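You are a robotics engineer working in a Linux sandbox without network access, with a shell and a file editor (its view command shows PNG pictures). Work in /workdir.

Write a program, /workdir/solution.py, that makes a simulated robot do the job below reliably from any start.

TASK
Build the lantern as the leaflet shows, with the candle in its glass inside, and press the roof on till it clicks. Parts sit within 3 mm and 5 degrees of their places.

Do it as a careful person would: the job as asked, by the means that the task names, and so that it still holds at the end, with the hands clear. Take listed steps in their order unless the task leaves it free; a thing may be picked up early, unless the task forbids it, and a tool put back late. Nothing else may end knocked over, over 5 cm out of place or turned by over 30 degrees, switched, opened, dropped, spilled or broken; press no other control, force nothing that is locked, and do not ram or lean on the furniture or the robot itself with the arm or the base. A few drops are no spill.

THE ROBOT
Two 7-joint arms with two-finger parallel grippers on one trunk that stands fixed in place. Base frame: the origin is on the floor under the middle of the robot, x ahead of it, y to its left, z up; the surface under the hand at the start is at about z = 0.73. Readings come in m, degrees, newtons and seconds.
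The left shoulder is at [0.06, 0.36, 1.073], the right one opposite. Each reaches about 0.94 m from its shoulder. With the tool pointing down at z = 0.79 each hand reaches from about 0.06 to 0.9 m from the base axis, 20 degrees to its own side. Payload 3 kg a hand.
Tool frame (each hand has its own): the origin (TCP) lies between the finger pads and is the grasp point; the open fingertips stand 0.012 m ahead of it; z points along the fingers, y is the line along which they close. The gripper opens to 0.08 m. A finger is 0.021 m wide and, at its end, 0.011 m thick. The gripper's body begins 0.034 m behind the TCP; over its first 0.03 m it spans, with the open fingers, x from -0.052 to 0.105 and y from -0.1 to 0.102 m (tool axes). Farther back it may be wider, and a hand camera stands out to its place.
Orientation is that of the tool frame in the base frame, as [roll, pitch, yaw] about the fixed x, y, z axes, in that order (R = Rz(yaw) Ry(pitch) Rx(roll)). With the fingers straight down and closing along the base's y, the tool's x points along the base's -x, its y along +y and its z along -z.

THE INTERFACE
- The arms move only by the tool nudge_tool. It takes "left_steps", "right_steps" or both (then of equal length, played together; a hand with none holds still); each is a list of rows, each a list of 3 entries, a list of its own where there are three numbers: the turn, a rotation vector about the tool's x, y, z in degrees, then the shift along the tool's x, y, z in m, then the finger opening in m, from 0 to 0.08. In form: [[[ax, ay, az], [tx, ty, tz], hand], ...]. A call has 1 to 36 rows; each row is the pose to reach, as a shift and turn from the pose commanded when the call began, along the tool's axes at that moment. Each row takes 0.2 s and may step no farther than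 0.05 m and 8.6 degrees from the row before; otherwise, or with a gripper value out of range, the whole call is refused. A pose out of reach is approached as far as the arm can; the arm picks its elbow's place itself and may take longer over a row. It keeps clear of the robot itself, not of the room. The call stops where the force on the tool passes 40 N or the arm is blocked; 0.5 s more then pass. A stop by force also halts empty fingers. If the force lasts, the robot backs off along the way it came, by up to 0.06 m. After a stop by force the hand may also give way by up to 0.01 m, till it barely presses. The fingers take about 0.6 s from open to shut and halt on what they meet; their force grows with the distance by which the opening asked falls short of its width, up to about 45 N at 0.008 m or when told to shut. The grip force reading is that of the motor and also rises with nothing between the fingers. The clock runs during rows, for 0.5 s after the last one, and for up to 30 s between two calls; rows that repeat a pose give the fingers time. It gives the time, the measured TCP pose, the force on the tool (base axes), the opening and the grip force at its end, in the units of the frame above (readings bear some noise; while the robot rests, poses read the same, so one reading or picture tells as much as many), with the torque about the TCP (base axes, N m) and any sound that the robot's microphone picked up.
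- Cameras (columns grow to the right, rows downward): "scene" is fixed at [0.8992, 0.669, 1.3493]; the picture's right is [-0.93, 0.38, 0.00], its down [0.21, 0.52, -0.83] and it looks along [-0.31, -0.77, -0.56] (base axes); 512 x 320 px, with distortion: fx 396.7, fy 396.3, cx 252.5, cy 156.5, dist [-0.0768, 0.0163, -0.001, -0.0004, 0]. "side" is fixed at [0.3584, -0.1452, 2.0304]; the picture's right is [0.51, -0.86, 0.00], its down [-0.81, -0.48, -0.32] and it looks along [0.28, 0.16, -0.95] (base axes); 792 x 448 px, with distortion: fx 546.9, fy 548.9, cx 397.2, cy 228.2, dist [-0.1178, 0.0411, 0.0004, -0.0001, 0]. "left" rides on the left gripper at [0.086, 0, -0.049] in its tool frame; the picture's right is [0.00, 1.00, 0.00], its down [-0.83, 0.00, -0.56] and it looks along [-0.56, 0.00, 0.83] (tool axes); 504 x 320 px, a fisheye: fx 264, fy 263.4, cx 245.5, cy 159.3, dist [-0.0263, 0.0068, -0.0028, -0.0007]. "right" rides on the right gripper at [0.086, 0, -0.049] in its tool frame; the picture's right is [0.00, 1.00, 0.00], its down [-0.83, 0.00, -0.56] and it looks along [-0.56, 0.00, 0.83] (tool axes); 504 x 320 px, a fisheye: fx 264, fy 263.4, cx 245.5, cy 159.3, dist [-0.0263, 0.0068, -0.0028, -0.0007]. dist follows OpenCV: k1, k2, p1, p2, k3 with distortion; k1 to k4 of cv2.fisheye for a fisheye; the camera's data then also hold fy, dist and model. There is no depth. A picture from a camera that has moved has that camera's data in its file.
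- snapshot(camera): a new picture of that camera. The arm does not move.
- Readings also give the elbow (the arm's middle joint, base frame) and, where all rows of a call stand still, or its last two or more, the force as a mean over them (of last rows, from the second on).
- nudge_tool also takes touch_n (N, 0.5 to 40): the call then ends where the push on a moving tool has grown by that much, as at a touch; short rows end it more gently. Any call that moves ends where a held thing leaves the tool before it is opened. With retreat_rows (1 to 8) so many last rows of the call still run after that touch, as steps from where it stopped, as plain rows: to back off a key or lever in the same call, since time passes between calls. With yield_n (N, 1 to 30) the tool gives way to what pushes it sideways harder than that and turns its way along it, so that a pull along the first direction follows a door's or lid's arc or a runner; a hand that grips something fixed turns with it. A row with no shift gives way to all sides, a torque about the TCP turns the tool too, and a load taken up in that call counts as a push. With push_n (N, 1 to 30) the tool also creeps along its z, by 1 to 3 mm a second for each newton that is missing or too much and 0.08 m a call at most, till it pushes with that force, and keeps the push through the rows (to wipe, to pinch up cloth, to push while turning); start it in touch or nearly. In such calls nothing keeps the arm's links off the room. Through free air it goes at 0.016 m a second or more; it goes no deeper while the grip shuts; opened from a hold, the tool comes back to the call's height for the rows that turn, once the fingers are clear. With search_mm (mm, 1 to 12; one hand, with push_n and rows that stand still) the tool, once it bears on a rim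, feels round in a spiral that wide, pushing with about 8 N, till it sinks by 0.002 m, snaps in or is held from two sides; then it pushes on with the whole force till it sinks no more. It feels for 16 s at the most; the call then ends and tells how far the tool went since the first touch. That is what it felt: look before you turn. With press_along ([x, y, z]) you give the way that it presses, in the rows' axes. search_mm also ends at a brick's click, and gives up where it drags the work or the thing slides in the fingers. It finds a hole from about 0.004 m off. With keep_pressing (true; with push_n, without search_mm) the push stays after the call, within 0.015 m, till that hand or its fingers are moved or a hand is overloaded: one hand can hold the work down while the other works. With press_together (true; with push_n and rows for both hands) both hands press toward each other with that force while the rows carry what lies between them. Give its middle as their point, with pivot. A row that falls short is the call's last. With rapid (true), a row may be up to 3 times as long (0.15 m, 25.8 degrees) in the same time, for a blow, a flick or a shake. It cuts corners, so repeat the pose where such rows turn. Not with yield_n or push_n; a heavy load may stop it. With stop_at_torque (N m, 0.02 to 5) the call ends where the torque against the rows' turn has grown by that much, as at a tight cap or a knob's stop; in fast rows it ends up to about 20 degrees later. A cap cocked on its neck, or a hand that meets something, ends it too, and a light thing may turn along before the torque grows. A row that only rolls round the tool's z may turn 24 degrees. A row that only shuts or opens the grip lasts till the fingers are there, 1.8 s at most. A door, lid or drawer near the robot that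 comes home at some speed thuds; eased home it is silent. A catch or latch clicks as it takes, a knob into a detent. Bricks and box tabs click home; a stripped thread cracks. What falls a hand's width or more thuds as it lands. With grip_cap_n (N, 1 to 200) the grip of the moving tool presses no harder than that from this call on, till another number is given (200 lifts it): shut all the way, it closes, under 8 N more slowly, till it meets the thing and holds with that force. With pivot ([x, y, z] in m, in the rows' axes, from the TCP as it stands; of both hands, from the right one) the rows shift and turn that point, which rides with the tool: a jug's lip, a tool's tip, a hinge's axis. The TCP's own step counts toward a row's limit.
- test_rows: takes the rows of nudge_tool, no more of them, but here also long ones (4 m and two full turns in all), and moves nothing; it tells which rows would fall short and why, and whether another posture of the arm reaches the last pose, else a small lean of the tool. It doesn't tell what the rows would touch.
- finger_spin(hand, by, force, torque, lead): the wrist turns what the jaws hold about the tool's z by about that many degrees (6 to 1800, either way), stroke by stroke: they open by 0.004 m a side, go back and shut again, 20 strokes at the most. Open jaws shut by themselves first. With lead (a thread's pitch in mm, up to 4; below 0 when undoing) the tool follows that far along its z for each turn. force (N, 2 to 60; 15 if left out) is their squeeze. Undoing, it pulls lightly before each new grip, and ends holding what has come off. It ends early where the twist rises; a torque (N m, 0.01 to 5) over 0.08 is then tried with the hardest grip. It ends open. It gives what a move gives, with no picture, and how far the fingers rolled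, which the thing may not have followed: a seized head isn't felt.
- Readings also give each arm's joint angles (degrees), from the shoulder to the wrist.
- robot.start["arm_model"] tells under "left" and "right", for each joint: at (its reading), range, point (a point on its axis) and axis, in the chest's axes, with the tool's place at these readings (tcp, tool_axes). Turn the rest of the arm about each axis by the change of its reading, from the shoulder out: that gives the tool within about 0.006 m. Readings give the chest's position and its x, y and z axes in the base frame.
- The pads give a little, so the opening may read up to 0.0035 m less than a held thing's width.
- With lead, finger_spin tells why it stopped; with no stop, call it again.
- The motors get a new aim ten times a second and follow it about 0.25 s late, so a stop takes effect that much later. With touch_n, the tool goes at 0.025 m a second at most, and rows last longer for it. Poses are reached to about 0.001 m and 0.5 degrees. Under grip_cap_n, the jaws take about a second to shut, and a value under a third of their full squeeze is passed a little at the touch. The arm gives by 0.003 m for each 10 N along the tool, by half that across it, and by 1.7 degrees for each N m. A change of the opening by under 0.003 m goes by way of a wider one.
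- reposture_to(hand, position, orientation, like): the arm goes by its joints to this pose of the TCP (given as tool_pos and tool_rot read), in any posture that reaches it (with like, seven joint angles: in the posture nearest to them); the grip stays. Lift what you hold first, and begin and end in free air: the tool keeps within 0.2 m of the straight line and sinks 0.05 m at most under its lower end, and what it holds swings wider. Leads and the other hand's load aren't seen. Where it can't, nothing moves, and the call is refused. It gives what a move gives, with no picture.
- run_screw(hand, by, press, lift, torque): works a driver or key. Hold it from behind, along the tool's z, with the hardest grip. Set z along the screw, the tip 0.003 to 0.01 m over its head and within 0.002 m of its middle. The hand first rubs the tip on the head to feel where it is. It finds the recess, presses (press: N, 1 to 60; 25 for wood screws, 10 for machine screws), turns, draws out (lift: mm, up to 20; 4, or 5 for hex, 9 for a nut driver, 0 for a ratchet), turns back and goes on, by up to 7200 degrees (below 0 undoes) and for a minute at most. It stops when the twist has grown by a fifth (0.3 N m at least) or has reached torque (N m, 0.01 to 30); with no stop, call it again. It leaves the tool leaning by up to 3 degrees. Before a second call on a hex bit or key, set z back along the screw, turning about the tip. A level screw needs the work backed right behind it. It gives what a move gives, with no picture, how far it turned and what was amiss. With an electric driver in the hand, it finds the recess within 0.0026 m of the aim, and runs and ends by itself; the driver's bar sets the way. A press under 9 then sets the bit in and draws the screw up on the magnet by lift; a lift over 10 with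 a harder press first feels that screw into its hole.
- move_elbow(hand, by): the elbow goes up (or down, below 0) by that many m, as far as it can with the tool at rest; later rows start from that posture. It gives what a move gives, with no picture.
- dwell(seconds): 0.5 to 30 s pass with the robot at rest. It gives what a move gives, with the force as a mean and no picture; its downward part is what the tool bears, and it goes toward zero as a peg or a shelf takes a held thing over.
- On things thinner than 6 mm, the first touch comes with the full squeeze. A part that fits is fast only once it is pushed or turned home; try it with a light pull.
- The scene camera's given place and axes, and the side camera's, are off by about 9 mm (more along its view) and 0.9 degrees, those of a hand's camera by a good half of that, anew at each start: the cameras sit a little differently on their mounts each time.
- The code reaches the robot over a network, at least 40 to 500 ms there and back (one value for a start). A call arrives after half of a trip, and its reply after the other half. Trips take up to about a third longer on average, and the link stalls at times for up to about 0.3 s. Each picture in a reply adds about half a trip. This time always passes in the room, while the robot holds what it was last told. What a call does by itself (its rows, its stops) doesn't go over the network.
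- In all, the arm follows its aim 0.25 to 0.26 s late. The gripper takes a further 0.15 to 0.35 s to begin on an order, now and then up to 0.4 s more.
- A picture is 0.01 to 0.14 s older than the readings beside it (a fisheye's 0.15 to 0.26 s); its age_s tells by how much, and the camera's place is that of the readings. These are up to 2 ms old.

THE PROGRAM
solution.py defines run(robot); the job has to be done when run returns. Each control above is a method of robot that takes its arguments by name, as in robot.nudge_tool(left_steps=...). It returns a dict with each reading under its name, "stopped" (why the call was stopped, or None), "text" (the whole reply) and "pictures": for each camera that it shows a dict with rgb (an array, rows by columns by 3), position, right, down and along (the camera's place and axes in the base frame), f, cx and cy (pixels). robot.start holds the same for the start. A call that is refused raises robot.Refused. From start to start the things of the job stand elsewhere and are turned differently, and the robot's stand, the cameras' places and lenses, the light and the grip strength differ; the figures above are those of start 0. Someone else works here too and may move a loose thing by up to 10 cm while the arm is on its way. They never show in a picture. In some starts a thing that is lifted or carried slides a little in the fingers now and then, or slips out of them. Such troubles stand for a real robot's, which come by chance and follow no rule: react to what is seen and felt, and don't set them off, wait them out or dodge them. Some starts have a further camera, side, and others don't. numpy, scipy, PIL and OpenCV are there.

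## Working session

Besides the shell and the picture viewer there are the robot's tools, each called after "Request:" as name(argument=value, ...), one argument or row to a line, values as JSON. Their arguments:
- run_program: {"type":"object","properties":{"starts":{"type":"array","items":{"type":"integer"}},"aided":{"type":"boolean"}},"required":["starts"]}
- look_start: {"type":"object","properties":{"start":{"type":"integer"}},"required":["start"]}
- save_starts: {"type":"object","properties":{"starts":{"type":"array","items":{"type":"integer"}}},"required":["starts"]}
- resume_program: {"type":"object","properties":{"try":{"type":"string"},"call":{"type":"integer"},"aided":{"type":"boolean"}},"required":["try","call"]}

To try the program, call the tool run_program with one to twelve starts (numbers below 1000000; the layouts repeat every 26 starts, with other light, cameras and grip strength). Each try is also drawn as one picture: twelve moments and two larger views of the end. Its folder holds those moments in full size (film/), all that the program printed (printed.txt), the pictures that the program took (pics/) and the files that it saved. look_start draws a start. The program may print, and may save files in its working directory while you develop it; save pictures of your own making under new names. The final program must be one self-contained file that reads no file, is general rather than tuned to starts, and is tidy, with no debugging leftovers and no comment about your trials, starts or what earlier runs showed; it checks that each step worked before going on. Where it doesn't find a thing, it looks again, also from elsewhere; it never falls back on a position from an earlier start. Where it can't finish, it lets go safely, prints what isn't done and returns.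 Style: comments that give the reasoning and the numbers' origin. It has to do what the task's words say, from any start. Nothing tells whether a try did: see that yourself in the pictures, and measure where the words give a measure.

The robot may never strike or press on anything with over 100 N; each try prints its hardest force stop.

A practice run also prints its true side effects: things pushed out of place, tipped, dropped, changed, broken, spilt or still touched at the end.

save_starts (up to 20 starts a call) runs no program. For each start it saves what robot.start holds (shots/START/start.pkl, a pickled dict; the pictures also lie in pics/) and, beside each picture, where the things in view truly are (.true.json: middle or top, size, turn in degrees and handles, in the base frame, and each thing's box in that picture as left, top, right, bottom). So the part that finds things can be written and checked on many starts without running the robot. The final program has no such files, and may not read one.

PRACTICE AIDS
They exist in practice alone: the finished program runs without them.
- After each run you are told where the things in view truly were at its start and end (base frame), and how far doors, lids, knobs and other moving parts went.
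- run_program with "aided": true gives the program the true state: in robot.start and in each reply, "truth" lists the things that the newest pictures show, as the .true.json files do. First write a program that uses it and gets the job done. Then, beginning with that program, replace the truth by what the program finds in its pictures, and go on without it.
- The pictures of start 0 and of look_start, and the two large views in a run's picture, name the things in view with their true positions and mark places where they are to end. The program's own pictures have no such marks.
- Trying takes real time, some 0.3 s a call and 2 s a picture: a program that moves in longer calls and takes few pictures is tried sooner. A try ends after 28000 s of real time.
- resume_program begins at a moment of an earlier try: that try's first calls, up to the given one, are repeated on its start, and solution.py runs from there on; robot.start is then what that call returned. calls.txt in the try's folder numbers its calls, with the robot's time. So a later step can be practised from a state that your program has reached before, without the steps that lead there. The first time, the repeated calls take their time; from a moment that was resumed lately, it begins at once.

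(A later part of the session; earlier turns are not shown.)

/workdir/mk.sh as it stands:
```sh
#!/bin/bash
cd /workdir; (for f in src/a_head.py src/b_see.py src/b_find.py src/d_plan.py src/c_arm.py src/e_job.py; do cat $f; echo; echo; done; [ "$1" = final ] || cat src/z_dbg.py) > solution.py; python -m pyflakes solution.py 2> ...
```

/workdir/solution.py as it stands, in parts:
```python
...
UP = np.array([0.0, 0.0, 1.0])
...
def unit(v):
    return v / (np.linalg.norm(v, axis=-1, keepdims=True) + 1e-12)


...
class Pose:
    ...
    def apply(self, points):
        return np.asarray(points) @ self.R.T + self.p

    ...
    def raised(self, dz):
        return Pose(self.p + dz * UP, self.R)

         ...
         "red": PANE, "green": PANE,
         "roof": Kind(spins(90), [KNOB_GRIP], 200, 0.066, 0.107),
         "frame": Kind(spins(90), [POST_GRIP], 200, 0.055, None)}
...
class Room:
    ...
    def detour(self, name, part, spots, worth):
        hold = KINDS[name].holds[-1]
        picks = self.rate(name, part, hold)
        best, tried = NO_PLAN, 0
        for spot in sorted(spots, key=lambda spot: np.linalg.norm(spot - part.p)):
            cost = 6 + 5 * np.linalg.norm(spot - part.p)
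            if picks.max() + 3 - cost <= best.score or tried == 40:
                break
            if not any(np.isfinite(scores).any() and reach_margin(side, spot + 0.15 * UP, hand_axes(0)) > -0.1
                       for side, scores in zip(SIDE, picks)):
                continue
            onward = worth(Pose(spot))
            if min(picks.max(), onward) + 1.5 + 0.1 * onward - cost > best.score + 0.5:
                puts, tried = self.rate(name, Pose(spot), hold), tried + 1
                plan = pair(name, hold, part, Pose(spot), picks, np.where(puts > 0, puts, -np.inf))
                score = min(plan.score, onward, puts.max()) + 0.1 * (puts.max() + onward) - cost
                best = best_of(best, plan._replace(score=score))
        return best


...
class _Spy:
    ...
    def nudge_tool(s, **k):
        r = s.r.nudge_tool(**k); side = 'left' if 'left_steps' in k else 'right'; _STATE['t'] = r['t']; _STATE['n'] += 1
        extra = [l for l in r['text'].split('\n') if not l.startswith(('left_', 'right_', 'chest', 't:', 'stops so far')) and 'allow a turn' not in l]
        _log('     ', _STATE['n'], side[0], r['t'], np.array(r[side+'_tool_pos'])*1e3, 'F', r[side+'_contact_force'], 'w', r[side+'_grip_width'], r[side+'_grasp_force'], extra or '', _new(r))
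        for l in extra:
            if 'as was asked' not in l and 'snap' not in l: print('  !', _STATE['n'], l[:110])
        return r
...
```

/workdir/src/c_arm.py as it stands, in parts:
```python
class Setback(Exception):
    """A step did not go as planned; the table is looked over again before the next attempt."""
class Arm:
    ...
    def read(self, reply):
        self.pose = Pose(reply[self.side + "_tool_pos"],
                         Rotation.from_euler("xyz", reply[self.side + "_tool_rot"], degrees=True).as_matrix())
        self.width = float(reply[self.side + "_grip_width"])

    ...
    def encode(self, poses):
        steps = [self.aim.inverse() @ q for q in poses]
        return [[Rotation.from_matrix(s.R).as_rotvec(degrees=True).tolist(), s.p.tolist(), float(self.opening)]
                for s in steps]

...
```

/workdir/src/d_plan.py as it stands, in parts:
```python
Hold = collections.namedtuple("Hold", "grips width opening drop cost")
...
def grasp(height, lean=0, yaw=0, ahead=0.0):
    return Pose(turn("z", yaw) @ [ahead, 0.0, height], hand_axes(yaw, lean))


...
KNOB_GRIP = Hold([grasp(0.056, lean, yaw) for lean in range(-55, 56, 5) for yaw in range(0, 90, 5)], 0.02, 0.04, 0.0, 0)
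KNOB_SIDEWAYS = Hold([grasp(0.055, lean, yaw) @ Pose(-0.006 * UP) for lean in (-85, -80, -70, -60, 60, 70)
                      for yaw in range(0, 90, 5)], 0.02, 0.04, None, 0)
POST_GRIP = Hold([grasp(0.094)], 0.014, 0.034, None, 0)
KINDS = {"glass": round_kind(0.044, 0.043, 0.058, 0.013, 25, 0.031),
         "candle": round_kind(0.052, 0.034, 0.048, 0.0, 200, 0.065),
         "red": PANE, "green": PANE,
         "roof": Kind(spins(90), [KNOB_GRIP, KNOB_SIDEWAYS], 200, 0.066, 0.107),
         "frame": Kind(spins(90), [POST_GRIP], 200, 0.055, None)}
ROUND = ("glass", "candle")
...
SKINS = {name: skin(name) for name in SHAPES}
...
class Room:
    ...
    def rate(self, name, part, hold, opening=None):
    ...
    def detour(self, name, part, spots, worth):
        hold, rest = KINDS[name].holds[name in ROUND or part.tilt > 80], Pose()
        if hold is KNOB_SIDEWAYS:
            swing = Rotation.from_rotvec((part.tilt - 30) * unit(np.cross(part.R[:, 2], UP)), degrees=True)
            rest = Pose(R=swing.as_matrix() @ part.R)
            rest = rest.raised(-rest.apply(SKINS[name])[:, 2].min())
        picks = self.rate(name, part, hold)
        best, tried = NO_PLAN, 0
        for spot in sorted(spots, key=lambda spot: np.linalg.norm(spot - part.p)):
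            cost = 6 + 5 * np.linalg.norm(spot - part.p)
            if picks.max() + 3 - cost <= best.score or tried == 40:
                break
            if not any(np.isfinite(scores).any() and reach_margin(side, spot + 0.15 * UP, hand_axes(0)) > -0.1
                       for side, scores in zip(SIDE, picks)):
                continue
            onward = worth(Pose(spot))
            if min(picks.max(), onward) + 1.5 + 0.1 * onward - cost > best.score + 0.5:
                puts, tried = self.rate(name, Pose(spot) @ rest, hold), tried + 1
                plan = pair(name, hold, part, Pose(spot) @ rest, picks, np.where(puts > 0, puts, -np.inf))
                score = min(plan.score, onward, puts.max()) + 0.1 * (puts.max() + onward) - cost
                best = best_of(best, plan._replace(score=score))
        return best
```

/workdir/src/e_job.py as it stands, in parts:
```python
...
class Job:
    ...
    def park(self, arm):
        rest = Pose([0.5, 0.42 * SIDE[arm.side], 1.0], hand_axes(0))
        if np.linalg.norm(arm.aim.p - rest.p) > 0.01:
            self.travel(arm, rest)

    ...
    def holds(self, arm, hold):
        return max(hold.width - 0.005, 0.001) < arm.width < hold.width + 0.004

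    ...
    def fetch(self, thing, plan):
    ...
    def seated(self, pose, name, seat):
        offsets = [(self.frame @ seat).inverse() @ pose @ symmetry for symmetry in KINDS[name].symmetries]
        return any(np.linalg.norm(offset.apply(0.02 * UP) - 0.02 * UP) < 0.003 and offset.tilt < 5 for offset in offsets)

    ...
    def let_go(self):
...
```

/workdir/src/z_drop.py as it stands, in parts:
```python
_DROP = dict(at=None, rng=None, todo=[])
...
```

```bash
cd /workdir && cat src/c_arm.py && sed -n 1,235p src/e_job.py
```

```text
class Setback(Exception):
    """A step did not go as planned; the table is looked over again before the next attempt."""


class Arm:
    def __init__(self, robot, side):
        self.robot, self.side = robot, side
        self.mount, self.cast, self.load, self.heard = MOUNT, None, None, False
        self.read(robot.start)
        self.aim = self.pose
        self.opening = min(self.width, 0.08)

    def read(self, reply):
        self.pose = Pose(reply[self.side + "_tool_pos"],
                         Rotation.from_euler("xyz", reply[self.side + "_tool_rot"], degrees=True).as_matrix())
        self.width = float(reply[self.side + "_grip_width"])

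    def rows(self, way, step, rest):
        poses, last = [], self.aim
        for goal in way:
            yaw0, yaw1 = (wrap(hand_yaw(q.R) + 60 * SIDE[self.side]) - 60 * SIDE[self.side] for q in (last, goal))
            a, b = turn("z", -yaw0) @ last.R, turn("z", -yaw1) @ goal.R
            swing = Rotation.from_matrix(b @ a.T).as_rotvec()
            angle = math.hypot(yaw1 - yaw0, np.degrees(np.linalg.norm(swing)))
            n = max(1, math.ceil(np.linalg.norm(goal.p - last.p) / step), math.ceil(angle / 7.8))
            for t in np.arange(1, n + 1) / n:
                R = turn("z", yaw0 + t * (yaw1 - yaw0)) @ Rotation.from_rotvec(t * swing).as_matrix() @ a
                poses.append(Pose(last.p + t * (goal.p - last.p), R))
            last = goal
        return poses + [last] * rest

    def encode(self, poses):
        steps = [self.aim.inverse() @ q for q in poses]
        return [[Rotation.from_matrix(s.R).as_rotvec(degrees=True).tolist(), s.p.tolist(), float(self.opening)]
                for s in steps]

    def go(self, *way, opening=None, step=0.045, rest=0, **options):
        if opening is not None:
            self.opening = opening
        poses = self.rows(way or [self.aim], step, rest)
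        for i in range(0, len(poses), 36):
            part, first = poses[i:i + 36], self.aim
            reply = self.robot.nudge_tool(**{self.side + "_steps": self.encode(part)}, **options)
            self.read(reply)
            self.aim = part[-1]
            self.heard = "snap" in reply["text"] or "click" in reply["text"]
            if reply["stopped"] or "out of reach" in reply["text"]:
                self.aim = self.pose
                if "on the row's line" in reply["text"]:
                    line = unit(part[-1].p - first.p)
                    self.aim = Pose(first.p + line * (line @ (self.pose.p - first.p)), part[-1].R)
            if "left the tool" in reply["text"]:
                self.load = None
                raise Setback("the part has slipped from the %s hand" % self.side)
            if reply["stopped"]:
                if "touch_n" in options:
                    return True
                raise Setback("the %s arm ran into something" % self.side)
            if np.linalg.norm(self.aim.p - part[-1].p) > 0.005:
                raise Setback("the %s arm fell short" % self.side)
            if self.aim is not part[-1]:
                break
        return False

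    def can_reach(self, *way):
        reply = self.robot.test_rows(**{self.side + "_steps": self.encode(self.rows(way, 0.15, 0)[::3] + [way[-1]])})
        return "short" not in reply["text"]

    def settle(self, goal, within=0.0005):
        for _ in range(6):
            miss = goal.p - self.pose.p
            twist = Rotation.from_matrix(goal.R @ self.pose.R.T).as_rotvec()
            if np.linalg.norm(miss * [1, 1, 0.5]) < within and np.linalg.norm(twist) < 0.008:
                break
            gain = 0.7 if np.linalg.norm(miss) < 0.004 else 1.0
            self.go(Pose(self.aim.p + gain * miss, Rotation.from_rotvec(gain * twist).as_matrix() @ self.aim.R), rest=1)

    def look(self, beside=None):
        self.go(rest=2)
        hands = hand_outline(self.pose, self.width)[:-1] + (hand_outline(beside.pose, beside.width) if beside else [])
        return View(self, self.robot.snapshot(camera=self.side)["pictures"][self.side], self.pose, hands)
STEPS = [("glass", Pose([0.0, 0.0, 0.012])), ("candle", Pose([0.0, 0.0, 0.0175])),
         ("red", Pose([0.039, 0.0, 0.0115], turn("z", 90))), ("red", Pose([-0.039, 0.0, 0.0115], turn("z", 90))),
         ("green", Pose([0.0, -0.039, 0.0115])), ("green", Pose([0.0, 0.039, 0.0115])),
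         ("roof", Pose([0.0, 0.0, 0.095]))]
LABELS = {"frame": "frame", "glass": "glass", "candle": "candle", "red": "red pane", "green": "green pane", "roof": "roof"}
POST_TOP = 0.102
OVERVIEW = [(0.56, 0.42), (0.68, 0.29), (0.66, 0.05), (0.56, 0.12)]
SURE = {"frame": 0.6, "roof": 0.6, "candle": 0.55, "glass": 0.4, "red": 0.5, "green": 0.5}


class Thing:
    def __init__(self, name, pose):
        self.name, self.pose = name, pose

    def plumb(self):
        if self.pose.tilt > 6:
            return self.pose
        grip = KINDS[self.name].holds[0].grips[0].p
        return Pose(self.pose.apply(grip) - grip, turn("z", self.pose.yaw))

    def middle(self):
        return Pose(self.pose.apply(SKINS[self.name].mean(0)))


def aimed_at(point, distance, R):
    return Pose(point - R @ (MOUNT.p + distance * MOUNT.R[:, 2]), R)


def way_up(tool):
    y = tool.R[:, 1]
    return unit(UP - y * y[2])


class Job:
    def __init__(self, robot):
        self.arms = {side: Arm(robot, side) for side in SIDE}
        self.frame = self.home = self.mat = self.rear = None
        self.built, self.loose, self.fixtures, self.blocked = [], [], [], []

    def lantern(self):
        return [Thing("frame", self.frame)] + [Thing(name, self.frame @ seat) for name, seat in self.built]

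    def things(self, but=None):
        if self.frame is None:
            return []
        return self.lantern() + self.fixtures + [thing for thing in self.loose if thing is not but]

    def fit(self, thing, views, spread, axes=None, also=()):
        others = [other for other in self.things(thing) + list(also)
                  if other.name != "rack" and not other.name == thing.name == "frame"]
        bodies = [(colour, other.pose.apply(vertices)) for other in others for colour, vertices in SHAPES[other.name]]
        return fit(thing.name, thing.pose, views, bodies, spread, axes)

    def room(self, things):
        return Room(things, self.rear, self.blocked)

    # Moving about

    def travel(self, arm, goal, hang=0.0, step=0.04, opening=None):
        spheres = hand_spheres(0.08)
        hang = max([hang] + [(spheres[:, 3] - spheres[:, :3] @ q.R[2]).max() for q in (arm.aim, goal)])
        tops = [thing.pose.apply(SKINS[thing.name])[:, 2].max() for thing in self.things()]
        level = max(tops + [MAT_Z + POST_TOP]) + 0.02 + hang
        way = arm.rows([arm.aim.at_height(max(level, arm.aim.p[2])), goal.at_height(max(level, goal.p[2]))], step, 0)
        for pose in way:
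            inward = 0.004 * unit((SHOULDER[arm.side] - pose.p) * [1, 1, 0])
            while pose.p[2] > level - 0.001 and reach_margin(arm.side, pose.p, pose.R) < 0.004 < reach_margin(arm.side, pose.p + 50 * inward, pose.R):
                pose.p = pose.p + inward
        arm.go(*way, goal, opening=opening)

    def park(self, arm):
        rest = Pose([0.5, 0.42 * SIDE[arm.side], 1.0], hand_axes(0))
        if np.linalg.norm(arm.aim.p - rest.p) > 0.01:
            self.travel(arm, rest)

    def other(self, arm):
        return self.arms["left" if arm.side == "right" else "right"]

    def take(self, side):
        self.park(self.other(self.arms[side]))
        return self.arms[side]

    # Finding things

    def overview(self, attempt):
        views = []
        for side in SIDE:
            arm = self.take(side)
            for x, y in OVERVIEW:
                camera = np.array([x - 0.02 * (attempt % 3), (y + 0.03 * (attempt % 2)) * SIDE[side], 1.08])
                self.travel(arm, aimed_at(camera, 0.0, hand_axes(-15 * (attempt % 3) * SIDE[side], -10)), opening=0.08)
                views.append(arm.look())
        return views

    def circle_round(self, side, point, yaws):
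        arm, views = self.take(side), []
        for yaw in np.array(yaws) * SIDE[side]:
            for lean in (0, 10, -10, 20, -20):
                pose = aimed_at(point, 0.22, hand_axes(yaw, lean))
                if reach_margin(side, pose.p, pose.R) > 0.008 and pose.p[2] > MAT_Z + POST_TOP + 0.03:
                    self.travel(arm, pose)
                    views.append(arm.look())
                    break
        return views

    def calibrate(self, views):
        for side in reversed(SIDE):
            views += self.circle_round(side, self.frame.p + 0.045 * UP, (45, 0, -50, -100))
        self.frame, quality = fit("frame", self.frame, views, [], (8, 8, 0.1, 0.01, 0.01, 5), eyes=list(self.arms.values()))
        if quality < 0.75:
            for arm in self.arms.values():
                arm.mount = MOUNT
            raise Setback("the pictures of the frame do not agree")
        self.home = self.frame

    def find_frame(self, views, volume):
        for start in candidates("frame", volume, XS[:, None] + 0 * YS < self.rear, upright("frame"), 4):
            if self.home is None:
                self.frame = start
                return self.calibrate(views)
            start.R = turn("z", self.frame.yaw + wrap(start.yaw - self.frame.yaw, 90))
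            self.frame, last = start, self.frame
            self.frame, quality = self.fit(Thing("frame", start), views, (4, 4, 0.1, 0.01, 0.01, 4))
            if quality > SURE["frame"]:
                return
            self.frame = last
        raise Setback("the frame is not to be seen")

    def unclaimed(self, name, frame_gap):
        allowed = XS[:, None] + 0 * YS < self.rear + 0.02
        for other in self.things():
            gap = frame_gap if other.name == "frame" else 0.02 * (other.name == name)
            allowed &= np.hypot(XS[:, None] - other.pose.p[0], YS - other.pose.p[1]) >= gap
        return allowed

    def is_new(self, thing):
        return not any(other.name == thing.name and np.linalg.norm(other.middle().p - thing.middle().p) < 0.008
                       for other in self.things())

    def polish(self, thing, views):
        thing.pose, quality = self.fit(thing, views, (3, 3, 3, 6, 6, 4), thing.middle())
        if thing.pose.tilt < 6 and abs(thing.pose.p[2] - MAT_Z) < 0.004:
            thing.pose = thing.plumb().at_height(MAT_Z)
            thing.pose, quality = self.fit(thing, views, (2, 2, 0.1, 2 if KINDS[thing.name] is PANE else 0.01, 0.01, 2))
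        return quality * self.is_new(thing)

    def find_upright(self, name, views, volume):
        for start in candidates(name, volume, self.unclaimed(name, 0.07), upright(name), 8):
            thing = Thing(name, start)
            thing.pose, quality = self.fit(thing, views, (4, 4, 4, 6, 6, 6))
            if quality > 0.6 * SURE[name] and self.polish(thing, views) > SURE[name]:
                self.loose.append(thing)
                return True
        return False

    def find_fallen(self, name, seats, views, volume):
        starts = [self.frame @ seat.raised(dz) for seat in seats for dz in (0.0, 0.012)]
        found = []
        for start in starts + list(candidates(name, volume, self.unclaimed(name, 0.0), fallen(name), 4, per_place=5)):
            thing = Thing(name, start)
            for spread in (6, 6, 8, 12, 12, 12), (4, 4, 4, 8, 8, 8):
                thing.pose, quality = self.fit(thing, views, spread, thing.middle())
            found.append((quality * self.is_new(thing), thing))
        found.sort(key=lambda option: -option[0])
        views = views + self.close_ups(found[0][1].middle().p)
        quality, thing = max(((self.polish(thing, views), thing) for _, thing in found[:4]), key=lambda option: option[0])
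        if quality > 0.8 * SURE[name]:
            self.loose.append(thing)

    def close_ups(self, point):
        return self.circle_round("left" if point[1] > 0 else "right", point, (50, 0, -60, -120))

    def survey(self, attempt):
        self.loose = []
        views = self.overview(attempt)
        volume = colour_volume(views)
        self.mat = mat_cells(volume)
        self.rear = XS[self.mat.sum(1) > 30].max()
        self.find_frame(views, volume)
        volume = colour_volume(views)
        to_do = STEPS[len(self.built):]
        unseen = [name for name, _ in to_do if not self.find_upright(name, views, volume)]
        panes = [thing.pose for thing in self.loose if KINDS[thing.name] is PANE]
        if len(panes) == 4 and not self.fixtures:
            self.fixtures = [Thing("rack", Pose(np.mean([pane.p for pane in panes], 0), turn("z", wrap(panes[0].yaw, 180))))]
        for name in unseen:
            self.find_fallen(name, [seat for part, seat in to_do[:1] if part == name], views, volume)

    def check_frame(self, views, also=()):
        pose, quality = self.fit(Thing("frame", self.frame), views, (3, 3, 0.1, 0.01, 0.01, 2), also=also)
        if quality < SURE["frame"]:
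            raise Setback("the frame is no longer where it was")
        self.frame = pose

    def look_both(self, arm):
        free, target = self.other(arm), self.frame.p + 0.11 * UP
        for distance, yaw in itertools.product((0.36, 0.4, 0.44, 0.5), (45, 58, 32)):
            pose, nearer = (aimed_at(target, d, hand_axes(-yaw * SIDE[free.side], 20)) for d in (distance, distance - 0.03))
            if hands_apart(pose, arm.aim) > 0.11 and free.can_reach(pose, nearer):
                self.travel(free, pose, opening=0.08)
                break
        views = [free.look(beside=arm)]
        self.park(free)
        return views + [arm.look()]

    # Handling

    def holds(self, arm, hold):
        return max(hold.width - 0.005, 0.001) < arm.width < hold.width + 0.004

    def grip(self, arm, name, hold, pick, away=UP):
        above = Pose(0.022 * away) @ pick
        arm.go(above, step=0.02, touch_n=8)
        arm.settle(above)
        if arm.go(Pose(arm.aim.p + pick.p - above.p, arm.aim.R), step=0.006, rest=1, touch_n=6):
            if np.linalg.norm(arm.pose.p - pick.p) > 0.003:
                self.blocked.append(pick)
                raise Setback("the hand met something on its way to the " + LABELS[name])
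        elif hold is EDGE_GRIP:
            arm.go(arm.aim.raised(-0.005), step=0.001, touch_n=2)
        else:
            arm.settle(pick)
        slack = arm.pose.local(pick.p) * [1, 0, 1]
        arm.go(opening=0.0, grip_cap_n=KINDS[name].squeeze, rest=3)
        if not self.holds(arm, hold):
            raise Setback("the fingers did not close on the " + LABELS[name])
        return slack

    def fetch(self, thing, plan):
        arm, planned = self.take(plan.side), thing.plumb()
        away = -plan.pick.R[:, 2] if planned.tilt > 6 else way_up(plan.pick)
        self.travel(arm, Pose(STAND_OFF * away) @ plan.pick, opening=plan.hold.opening)
        if planned.tilt > 6:
            spread, axes = (2, 2, 0.5, 0.5, 0.5, 2), thing.middle()
        else:
```

```bash
cd /workdir && sed -n 236,440p src/e_job.py; cat src/z_dbg.py src/z_drop.py; cat /tmp/exp.py; ls; ls runs 2>/dev/null | tail
```

```text
            spread, axes = (0.3, 3, 0.1, 1, 0.01, 0.3) if KINDS[thing.name] is PANE else (3, 3, 0.1, 0.01, 0.01, 3), None
        pose, quality = self.fit(thing, [arm.look()], spread, axes)
        if quality < 0.8 * SURE[thing.name] or np.linalg.norm(pose.p - thing.pose.p) > 0.004:
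            raise Setback("the %s is no longer where it was" % LABELS[thing.name])
        thing.pose = pose
        pick = thing.plumb() @ planned.inverse() @ plan.pick
        slack = self.grip(arm, thing.name, plan.hold, pick, away)
        self.loose.remove(thing)
        arm.load = plan._replace(pick=pick)
        arm.go(Pose(0.022 * way_up(arm.aim)) @ arm.aim, step=0.008)
        return arm, Pose(slack) @ plan.grip.inverse()

    def carry(self, arm, name, held, goal):
        hang = -min((held.apply(SKINS[name]) @ q.R[2]).min() for q in (arm.aim, goal))
        self.travel(arm, goal, hang + 0.012, step=0.02)

    def release(self, arm):
        arm.load = None
        arm.go(opening=min(arm.width + 0.012, 0.08), rest=2)
        arm.go(Pose(STAND_OFF * way_up(arm.aim)) @ arm.aim, step=0.015)

    def set_down(self, arm, goal):
        arm.go(arm.aim.raised(goal.p[2] - arm.pose.p[2] - 0.011), step=0.003, touch_n=3)
        self.release(arm)

    def set_aside(self, thing, plan):
        arm, held = self.fetch(thing, plan)
        goal = plan.target @ plan.grip
        self.carry(arm, thing.name, held, goal.raised(0.025))
        self.set_down(arm, goal)
        self.loose.append(Thing(thing.name, plan.target))

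    # Making room

    def free_spots(self, thing):
        radius = KINDS[thing.name].radius
        margin = cv2.distanceTransform(self.mat, cv2.DIST_L2, 5)[::5, ::5] * CELL
        spots = np.array([[XS[5 * i], YS[5 * j], MAT_Z] for i, j in np.argwhere(margin > radius + 0.008)]).reshape(-1, 3)
        return spots[self.room(self.things(thing)).distance(spots + 0.01 * UP) > radius + 0.014]

    def access(self, thing, others):
        return max(self.room(others).rate(thing.name, thing.plumb(), hold).max() for hold in KINDS[thing.name].holds)

    def clear_neighbour(self, thing, needed):
        for other in self.loose:
            rest = [t for t in self.things(thing) if t is not other]
            if other is not thing and KINDS[other.name] is not PANE and self.access(thing, rest) > needed:
                spots = [spot for spot in self.free_spots(other) if np.linalg.norm(spot - thing.pose.p) > 0.12]
                plan = self.room(self.things(other)).detour(
                    other.name, other.plumb(), spots,
                    lambda spot: min(self.access(Thing(other.name, spot), self.things(other)), 12))
                if plan.score > -8:
                    self.set_aside(other, plan)
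                    return True
        return False

    def shift_frame(self, thing, needed):
        others = self.fixtures + [other for other in self.loose if other is not thing]
        around, near = self.room(self.fixtures + self.loose), self.room(self.things()[1:])
        options = []
        for shift in np.vstack([circle(radius, 0.0, 12) for radius in (0.015, 0.03, 0.042)]):
            frame = Pose(shift) @ self.frame
            i, j = np.rint((frame.apply(squared((KINDS["frame"].radius, 0.0)))[:, :2] - [XS[0], YS[0]]) / CELL).astype(int).T
            if (np.linalg.norm(frame.p - self.home.p) > 0.045 or not self.mat[i, j].all()
                    or around.distance(frame.apply(SKINS["frame"])).min() < 0.012):
                continue
            gain = self.access(thing, [Thing(part.name, Pose(shift) @ part.pose) for part in self.lantern()] + others)
            for post in squared((0.039, 0.0)) if gain > needed else ():
                start = self.frame @ Pose(post)
                scores = np.minimum(*(near.rate("frame", q, POST_GRIP) for q in (start, Pose(shift) @ start)))
                plan = pair("frame", POST_GRIP, start, Pose(shift), scores, scores)
                options.append(plan._replace(score=gain - 100 * np.linalg.norm(shift) + 0.2 * plan.score))
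        plan = best_of(NO_PLAN, *options)
        if plan is not NO_PLAN:
            self.slide_frame(plan)
        return plan is not NO_PLAN

    def slide_frame(self, plan):
        arm = self.take(plan.side)
        self.travel(arm, plan.pick.raised(STAND_OFF), opening=POST_GRIP.opening)
        self.grip(arm, "frame", POST_GRIP, plan.pick)
        arm.go(plan.target @ arm.aim, step=0.003, rest=1)
        self.release(arm)
        self.frame = plan.target @ self.frame
        self.check_frame([arm.look()])

    # Building

    def line_up(self, arm, name, held, plan, aim):
        views = self.look_both(arm)
        if not self.holds(arm, plan.hold):
            raise Setback("the %s has left the fingers" % LABELS[name])
        across = unit(np.cross(arm.pose.R[:, 1], UP))
        axes = Pose(arm.pose.p, np.column_stack([across, np.cross(UP, across), UP]))
        thing, roll = Thing(name, arm.pose @ held), 3 if name == "roof" else 0.3
        pose, quality = self.fit(thing, views, (0.5, 0.4, 5, 0.3, 3 if name == "roof" else 0.7, roll), axes)
        for spread in (3, 0.5, 8, 0.4, 6, roll), (1.5, 0.5, 2, 0.4, 2, roll):
            thing.pose, better = self.fit(thing, views, spread, axes)
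        if better > quality + 0.06:
            pose, quality = thing.pose, better
        if quality < 0.7 * SURE[name]:
            raise Setback("the %s is not seen in the fingers" % LABELS[name])
        self.check_frame(views, [Thing(name, pose)])
        held, target = arm.pose.inverse() @ pose, self.frame @ aim
        if name in ROUND:
            goal = target @ plan.grip
            return held, Pose(goal.p + (target.p - (goal @ held).p) * [1, 1, 0], goal.R)
        return held, target @ held.inverse()

    def insert(self, thing, plan, seat):
        name, aim = thing.name, seat.raised(plan.hold.drop)
        arm, held = self.fetch(thing, plan)
        hover, entry = POST_TOP + 0.03 - aim.p[2], KINDS[name].entry - aim.p[2]
        self.carry(arm, name, held, (self.frame @ aim @ plan.grip).raised(hover))
        for offset in (0.0, 0.0, 0.0015, -0.0015):
            held, goal = self.line_up(arm, name, held, plan, aim)
            goal = Pose(offset * (self.frame @ seat).R[:, 0]) @ goal
            if not arm.go(goal.raised(entry), step=0.015, rest=1, touch_n=5):
                arm.settle(goal.raised(entry))
                arm.go(arm.aim.raised(-entry - (0.0 if plan.hold.drop else 0.004)), step=0.004, rest=1, touch_n=5)
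            short = arm.pose.p[2] - goal.p[2]
            if name == "roof" and not arm.heard and short < 0.004:
                arm.go(arm.aim.raised(-0.012), step=0.002, touch_n=25)
            if arm.heard if name == "roof" else short < 0.012:
                return self.release(arm)
            arm.go(arm.aim.at_height(goal.p[2] + hover), step=0.015)
        raise Setback("the %s does not go in" % LABELS[name])

    def seated(self, pose, name, seat):
        offsets = [(self.frame @ seat).inverse() @ pose @ symmetry for symmetry in KINDS[name].symmetries]
        return any(np.linalg.norm(offset.apply(0.02 * UP) - 0.02 * UP) < 0.003 and offset.tilt < 5 for offset in offsets)

    def confirm(self, arm, name, seat):
        arm.go(arm.aim.at_height(max(arm.aim.p[2], MAT_Z + 0.16)))
        views = self.look_both(arm)
        self.check_frame(views, [Thing(name, self.frame @ seat)])
        pose, quality = self.fit(Thing(name, self.frame @ seat), views, (1.5, 1.5, 3, 2, 2, 2))
        if quality < 0.7 * SURE[name] or not self.seated(pose, name, seat):
            raise Setback("the %s does not seem to sit in its place" % LABELS[name])

    def add_part(self, name, seat):
        for _ in range(5):
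            choice = [thing for thing in self.loose if thing.name == name]
            if not choice:
                raise Setback("the %s is not to be seen" % LABELS[name])
            for thing in choice:
                if name != "roof" and self.seated(thing.pose, name, seat):
                    return self.loose.remove(thing)
            thing, direct = max(((thing, self.room(self.things(thing)).direct(name, thing.plumb(), self.frame @ seat))
                                 for thing in choice), key=lambda option: option[1].score)
            plan, room = direct, self.room(self.things(thing))
            if plan.score < 8 and KINDS[name] is not PANE:
                plan = best_of(direct, room.detour(name, thing.plumb(), self.free_spots(thing),
                                                   lambda spot: room.direct(name, spot, self.frame @ seat).score))
            needed = max(self.access(thing, self.things(thing)), 0) + 3
            if plan.score < -1 and needed < 7 and (self.clear_neighbour(thing, needed) or self.shift_frame(thing, needed)):
                continue
            if plan is NO_PLAN:
                raise Setback("no hand can get at the " + LABELS[name])
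            if plan is direct:
                self.insert(thing, plan, seat)
                return self.confirm(self.arms[plan.side], name, seat)
            self.set_aside(thing, plan)
        raise Setback("the %s could not be brought within reach" % LABELS[name])

    def let_go(self):
        for arm in self.arms.values():
            if arm.load and self.holds(arm, arm.load.hold):
                self.park(self.other(arm))
                self.travel(arm, arm.load.pick.raised(0.035), hang=0.1, step=0.02)
                arm.settle(arm.load.pick.raised(0.035))
                self.set_down(arm, arm.load.pick)
            elif arm.opening == 0.0:
                self.release(arm)

    def build(self):
        setbacks, known = 0, False
        while len(self.built) < len(STEPS) and setbacks < 8:
            try:
                if not known:
                    self.let_go()
                    self.survey(setbacks)
                    known = True
                self.add_part(*STEPS[len(self.built)])
                self.built.append(STEPS[len(self.built)])
                setbacks = 0
            except Setback as reason:
                print("Looking again:", reason)
                setbacks, known = setbacks + 1, False


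def run(robot):
    job = Job(robot)
    job.build()
    job.let_go()
    for arm in job.arms.values():
        job.park(arm)
    missing = [LABELS[name] for name, _ in STEPS[len(job.built):]]
    print("Not in place: " + ", ".join(missing) if missing else "The lantern is built and its roof has clicked on.")


import pickle, time, traceback
np.set_printoptions(suppress=True, linewidth=200, precision=1)
_T = open('trace.txt', 'w'); _PICS = []; _SEEN = {}; _STATE = dict(truth=[], t=0, n=0, job=None)
def _log(*a): print(*a, file=_T, flush=True)
def _fmt(t): return f"{t['name'].split()[-1]}{np.round(np.array(t['centre'])*1e3).astype(int).tolist()}y{t.get('yaw',0):.0f}t{t.get('tilt',0):.0f}".replace(' ', '')
def _new(r):
    if r.get('truth'): _STATE['truth'] = r['truth']
    new = [n for n in map(_fmt, r.get('truth', [])) if n not in _SEEN]
    for n in new: _SEEN[n] = 1
    return ' '.join(new)
def _ps(p): return f"{np.round(p.p*1e3, 1).tolist()}y{p.yaw:.1f}t{p.tilt:.1f}".replace(' ', '')
class _Spy:
    def __init__(s, robot): s.r = robot; s.start = robot.start; _log(_new(robot.start))
    def __getattr__(s, k): return getattr(s.r, k)
    def nudge_tool(s, **k):
        r = s.r.nudge_tool(**k); side = 'left' if 'left_steps' in k else 'right'; _STATE['t'] = r['t']; _STATE['n'] += 1
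        extra = [l for l in r['text'].split('\n') if not l.startswith(('left_', 'right_', 'chest', 't:', 'stops so far')) and 'allow a turn' not in l]
        _log('     ', _STATE['n'], side[0], r['t'], np.array(r[side+'_tool_pos'])*1e3, 'F', r[side+'_contact_force'], 'w', r[side+'_grip_width'], r[side+'_grasp_force'], extra or '', _new(r))
        for l in extra:
            if 'as was asked' not in l and 'snap' not in l: print('  !', _STATE['n'], l[:110])
        return r
    def test_rows(s, **k):
        r = s.r.test_rows(**k); _STATE['n'] += 1; _log('    test', r['text'][:300].replace('\n', '|')); return r
    def snapshot(s, camera):
        r = s.r.snapshot(camera=camera); _STATE['n'] += 1; J = _STATE['job']
        _PICS.append(dict(tag=str(_STATE['n']), side=camera, pic=dict(r['pictures'][camera]), truth=r.get('truth'), tools={k: (b.pose.p.copy(), b.pose.R.copy(), b.width) for k, b in J.arms.items()}))
        _log('    shot', len(_PICS)-1, camera, _new(r)); return r
_fit0 = fit
def fit(name, start, views, others, spread, axes=None, eyes=()):
    t = time.process_time(); pose, q = _fit0(name, start, views, others, spread, axes, eyes); err = ''
    n = 'pane' if name in ('red', 'green') else name; h = dict(glass=.02, candle=.0305, roof=.031, pane=.0445, frame=.051)[n]
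    L = [np.array(t['centre']) for t in _STATE['truth'] if t['name'].endswith(n)]
    if L: err = 'err ' + str(min((pose.apply([0, 0, h])-c for c in L), key=np.linalg.norm)*1e3)
    _log('   fit', name, len(views), spread, _ps(start), '->', _ps(pose), f'q{q:.2f}', err, f'{time.process_time()-t:.1f}s'); return pose, q
def _wrap(name):
    f = getattr(Job, name)
    def g(self, *a, **k):
        d = [(x.name+_ps(x.pose) if isinstance(x, Thing) else f"{x.side} s{x.score:.1f} pick y{hand_yaw(x.pick.R):.0f} l{180-x.pick.tilt:.0f} put y{hand_yaw(x.target.R@x.grip.R):.0f} {_ps(x.target)}" if isinstance(x, Plan) else x if isinstance(x, (str, int)) else '') for x in a]
        _log('==', name, _STATE['t'], *d)
        if name in ('set_aside', 'slide_frame'): print('  >', _STATE['n'], name, *d)
        try: return f(self, *a, **k)
        except Setback as e:
            if name in ('add_part', 'survey'): _log('SETBACK', e); print('  @', _STATE['n'], end=' ')
            raise
    setattr(Job, name, g)
for _n in ('survey', 'add_part', 'insert', 'set_aside', 'slide_frame', 'line_up', 'release', 'let_go', 'grip'): _wrap(_n)
_init0 = Job.__init__
def _init(self, robot): _STATE['job'] = self; _init0(self, robot)
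Job.__init__ = _init
_run0 = run
def run(robot):
    try: _run0(_Spy(robot))
    except Exception: print(traceback.format_exc()[-700:])
    finally:
        J = _STATE['job']; pickle.dump(_PICS, open('log.pkl', 'wb'))
        pickle.dump(({s: a.mount.__dict__ for s, a in J.arms.items()}, (J.frame or Pose()).__dict__), open('cal.pkl', 'wb'))
        print('t', _STATE['t'], 'cpu', round(time.process_time()))

_DROP = dict(at=None, rng=None, todo=[])
_nudge1 = _Spy.nudge_tool
def _nudge(s, **k):
    if _DROP['rng'] is None: _DROP['rng'] = np.random.default_rng(int(s.start['pictures']['scene']['rgb'].sum()) + _SEED)
    if _DROP['at'] is None: return _nudge1(s, **k)
    key = 'left_steps' if 'left_steps' in k else 'right_steps'; rows = k[key]; n = max(1, int(len(rows) * _DROP['at']) - 2); _DROP['at'] = None
    rows = [[a, b, c if i < n else 0.07] for i, (a, b, c) in enumerate(rows)][:n + 5]
    r = dict(_nudge1(s, **{key: rows})); print('  DROP', _STATE['n'], n)
    r['stopped'] = 'x'; r['text'] += ' the held thing left the tool'; return r
_Spy.nudge_tool = _nudge
_carry1 = Job.carry
def _carry(self, arm, name, held, goal):
    if name in _DROP['todo']: _DROP['todo'].remove(name); _DROP['at'] = _DROP['rng'].uniform(*_RANGE)
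    return _carry1(self, arm, name, held, goal)
Job.carry = _carry
_SEED, _RANGE = 0, (0.3, 0.9)
def _build(self):
    self.survey(0); _DROP['todo'] = ['glass', 'candle', 'red', 'red', 'green', 'roof']
    for name, seat in [STEPS[i] for i in (0, 1, 2, 3, 4, 6)]:
        thing = [t for t in self.loose if t.name == name][0]; room = self.room(self.things(thing))
        plan = room.direct(name, thing.plumb(), self.frame @ seat)
        try:
            if plan.score > -5: self.insert(thing, plan, seat)
        except Setback as e: self.let_go()
    self.overview(0)
    print([_fmt(t) for t in {t['name'] + str(np.round(t['centre'], 2)): t for l in _PICS[-8:] for t in l['truth']}.values()])
Job.build = _build
ana1.py
base.py
colst.py
ff.pkl
ff2.py
ff3.py
fitframe.py
geo.py
mk.sh
off.py
old
pics
plan_test.py
runs
sheet.py
shots
shp.py
shp2.py
shp3.py
solution.py
src
start0
t1.py
t10.py
t11.py
t12.py
t13.py
t2.py
t3.py
t3s.py
t4.py
t5.py
t6.py
t7.py
t8.py
t9.py
tl.py
v
vw.py
vw2.py
016_start19
016_start33
017_start19
017_start33
018_start0
018_start10
018_start12
018_start13
018_start3
018_start4
```

```bash
cd /workdir && cp -r src old/src_018 && grep -rhoE "(sound|heard)[^']{0,80}" runs/01[5-8]*/trace.txt | sort | uniq -c | sort -rn | head; grep -rh "snap\|click" runs/017*/trace.txt | cut -c1-300 | head -5; ls runs/017_start19; cat t9.py; cat vw.py
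```

```text
     15 heard: thud
      2 heard: snap
      2 heard: crash
      1 heard: thud, thud
      1 heard: crash, thud
      268 r 437.2 [730.  -70.4 889.9] F [-0.2, 0.1, 0.0] w 0.0203 32.3 ['heard: snap', "stopped in row 6 (right hand): the force on the tool changed by as much as was asked; the commanded pose now lies on the row's line, as far along as the tool got"] roof[730,-70,865]y-180t0
      298 r 496.5 [680.1  30.2 889.9] F [0.2, 0.5, -2.7] w 0.0203 22.3 ['heard: snap', "stopped in row 6 (right hand): the force on the tool changed by as much as was asked; the commanded pose now lies on the row's line, as far along as the tool got"] roof[680,30,865]y0t0
cal.pkl
calls.txt
film
film.png
log.pkl
pics
printed.txt
solution.py
trace.txt
exec(open('off.py').read()+open('src/c_arm.py').read()+open('src/e_job.py').read())
import json
class Mock(Job):
    def __init__(s,start,rng):
        T={}
        for f in glob.glob(f'shots/{start}/pics/*.true.json'):
            j=json.load(open(f)); j=j if isinstance(j,list) else j.get('things',j)
            for t in j: T[t['name'].split()[-1]]=t
        F=Pose([*T['frame']['centre'][:2],MAT_Z]); s.frame=F; s.home=F; s.built=[]; s.blocked=[]; s.out=[]; s.rear=F.p[0]+.21
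        s.loose=[Thing(n,Pose([*T[n]['centre'][:2],MAT_Z],turn('z',T[n]['yaw']*(n=='roof')))) for n in('glass','candle','roof')]
        s.loose+=[Thing('red' if k>1 else 'green',Pose(F.p+[.035,.137+.05*k,0])) for k in range(4)]
        X,Y=XS[:,None]-F.p[0],YS-F.p[1]
        s.mat=((abs(X-.055)<.155)&(abs(Y)<.35)).astype(np.uint8); s.fixtures=[Thing('rack',F@Pose([.035,.212,0]))]; s.arms=dict(left=0,right=0)
        if rng:
            th=s.loose[rng.integers(3)]; others=s.things(th)
            while 1:
                a=rng.uniform(0,7); q=Pose(th.pose.p+rng.uniform(.04,.1)*np.array([np.cos(a),np.sin(a),0]),th.pose.R); pts=q.apply(SKINS[th.name]); l=pts-F.p
                if s.room(others).distance(pts).min()>.012 and abs(q.p[0]-F.p[0]-.055)<.14 and abs(q.p[1]-F.p[1])<.33 and not((abs(l[:,0]-.035)<.06)&(abs(l[:,1]-.215)<.113)).any() and np.linalg.norm(q.p-F.p)>.07: break
            th.pose=q; s.out.append(f"[{th.name}{(q.p[:2]-F.p[:2]).round(2)}]")
    def d(s,th,P):
        sp=hand_spheres(P.hold.opening); c=(s.room(s.things(th)).distance(P.pick.apply(sp[:,:3]))-sp[:,3]).min()
        return f"{th.name[:2]}:{P.side[0]}{P.score:.0f}/l{180-P.pick.tilt:.0f}c{min(c*1e3,99):.0f}"
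    def set_aside(s,th,P): s.out.append(s.d(th,P)+'>'+str((P.target.p[:2]-s.frame.p[:2]).round(2))); th.pose=P.target
    def insert(s,th,P,seat):
        if P.score<6: s.out.append(s.d(th,P))
        s.loose.remove(th); s.depth+=[round(P.grip.p[2]*1e3)] if KINDS[th.name] is PANE else []
    def slide_frame(s,P): shift=P.target.p; s.out.append('slide'+str((shift[:2]*1e3).round())); s.frame=Pose(shift)@s.frame
    def confirm(s,*a): pass
    def go(s):
        s.depth=[]
        for st in STEPS:
            try: s.add_part(*st)
            except Setback as e: s.out.append('FAIL '+str(e)); break
            s.built.append(st)
for k in eval(sys.argv[1]):
    t0=time.time(); m=Mock(k%26,np.random.default_rng(k) if k>25 else None); m.go()
    if len(m.out)>(k>25) or len(sys.argv)>2: print(k,k%26,' '.join(m.out),m.depth if k<26 else '',round(time.time()-t0),flush=True)
import sys,pickle,cv2,numpy as np
from sheet import sheet
# usage: vw.py out cols scale run:start:idx,idx ...
ims=[]
for spec in sys.argv[4:]:
    r,s,I=spec.split(':'); log=pickle.load(open(f'runs/{r}_start{s}/log.pkl','rb'))
    for i in I.split(','):
        for k in ([int(i)] if i.lstrip('-').isdigit() else [k for k,l in enumerate(log) if l['tag']==i.replace('_',' ')]):
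            im=log[k]['pic']['rgb'][:,:,::-1].copy(); cv2.putText(im,f"{s}:{k} {log[k]['tag']}",(40,14),0,.45,(0,255,255),1); ims.append(im)
sheet(ims,f'v/{sys.argv[1]}.png',int(sys.argv[2]),float(sys.argv[3]))
```

```bash
cd /workdir && python - <<'E'
import re
def sub(f,a,b):
    s=open(f).read(); assert s.count(a)==1,(f,a,s.count(a)); open(f,'w').write(s.replace(a,b))
sub('src/d_plan.py','''KNOB_SIDEWAYS = Hold([grasp(0.055, lean, yaw) @ Pose(-0.006 * UP) for lean in (-85, -80, -70, -60, 60, 70)
                      for yaw in range(0, 90, 5)], 0.02, 0.04, None, 0)
''','')
sub('src/d_plan.py','[KNOB_GRIP, KNOB_SIDEWAYS]','[KNOB_GRIP]')
sub('src/d_plan.py','''        hold, rest = KINDS[name].holds[name in ROUND or part.tilt > 80], Pose()
        if hold is KNOB_SIDEWAYS:
            swing = Rotation.from_rotvec((part.tilt - 30) * unit(np.cross(part.R[:, 2], UP)), degrees=True)
            rest = Pose(R=swing.as_matrix() @ part.R)
            rest = rest.raised(-rest.apply(SKINS[name])[:, 2].min())
''','''        hold = KINDS[name].holds[-1]
''')
sub('src/d_plan.py','self.rate(name, Pose(spot) @ rest, hold)','self.rate(name, Pose(spot), hold)')
sub('src/d_plan.py','Pose(spot) @ rest, picks','Pose(spot), picks')
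sub('src/c_arm.py','''            reply = self.robot.nudge_tool(**{self.side + "_steps": self.encode(part)}, **options)
''','''            try:
                reply = self.robot.nudge_tool(**{self.side + "_steps": self.encode(part)}, **options)
            except self.robot.Refused as reason:
                raise Setback("a move of the %s arm was refused (%s)" % (self.side, reason)) from None
''')
sub('src/c_arm.py','''self.heard = "snap" in reply["text"] or "click" in reply["text"]''','''self.heard |= "snap" in reply["text"] or "click" in reply["text"]''')
sub('src/e_job.py','''if name != "roof" and self.seated(thing.pose, name, seat):''','''if self.seated(thing.pose, name, seat) and (name != "roof" or any(arm.heard for arm in self.arms.values())):''')
sub('src/e_job.py','''        arm, held = self.fetch(thing, plan)
        hover, entry''','''        arm, held = self.fetch(thing, plan)
        arm.heard = False
        hover, entry''')
sub('src/e_job.py','''                setbacks, known = setbacks + 1, False

''','''                setbacks, known = setbacks + 1, False

    def stand_down(self):
        for _ in range(3):
            try:
                self.let_go()
                for arm in self.arms.values():
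                    self.park(arm)
                return
            except Setback as reason:
                print("While standing down:", reason)

''')
sub('src/e_job.py','''    job.let_go()
    for arm in job.arms.values():
        job.park(arm)
''','''    job.stand_down()
''')
E
./mk.sh && cat src/z_drop.py >> solution.py && cat >> solution.py <<'E'
_SEED, _RANGE = 1, (0.15, 0.7)
_DROP['todo'] = ['glass', 'candle']
E
```

```text
1082 solution.py
```

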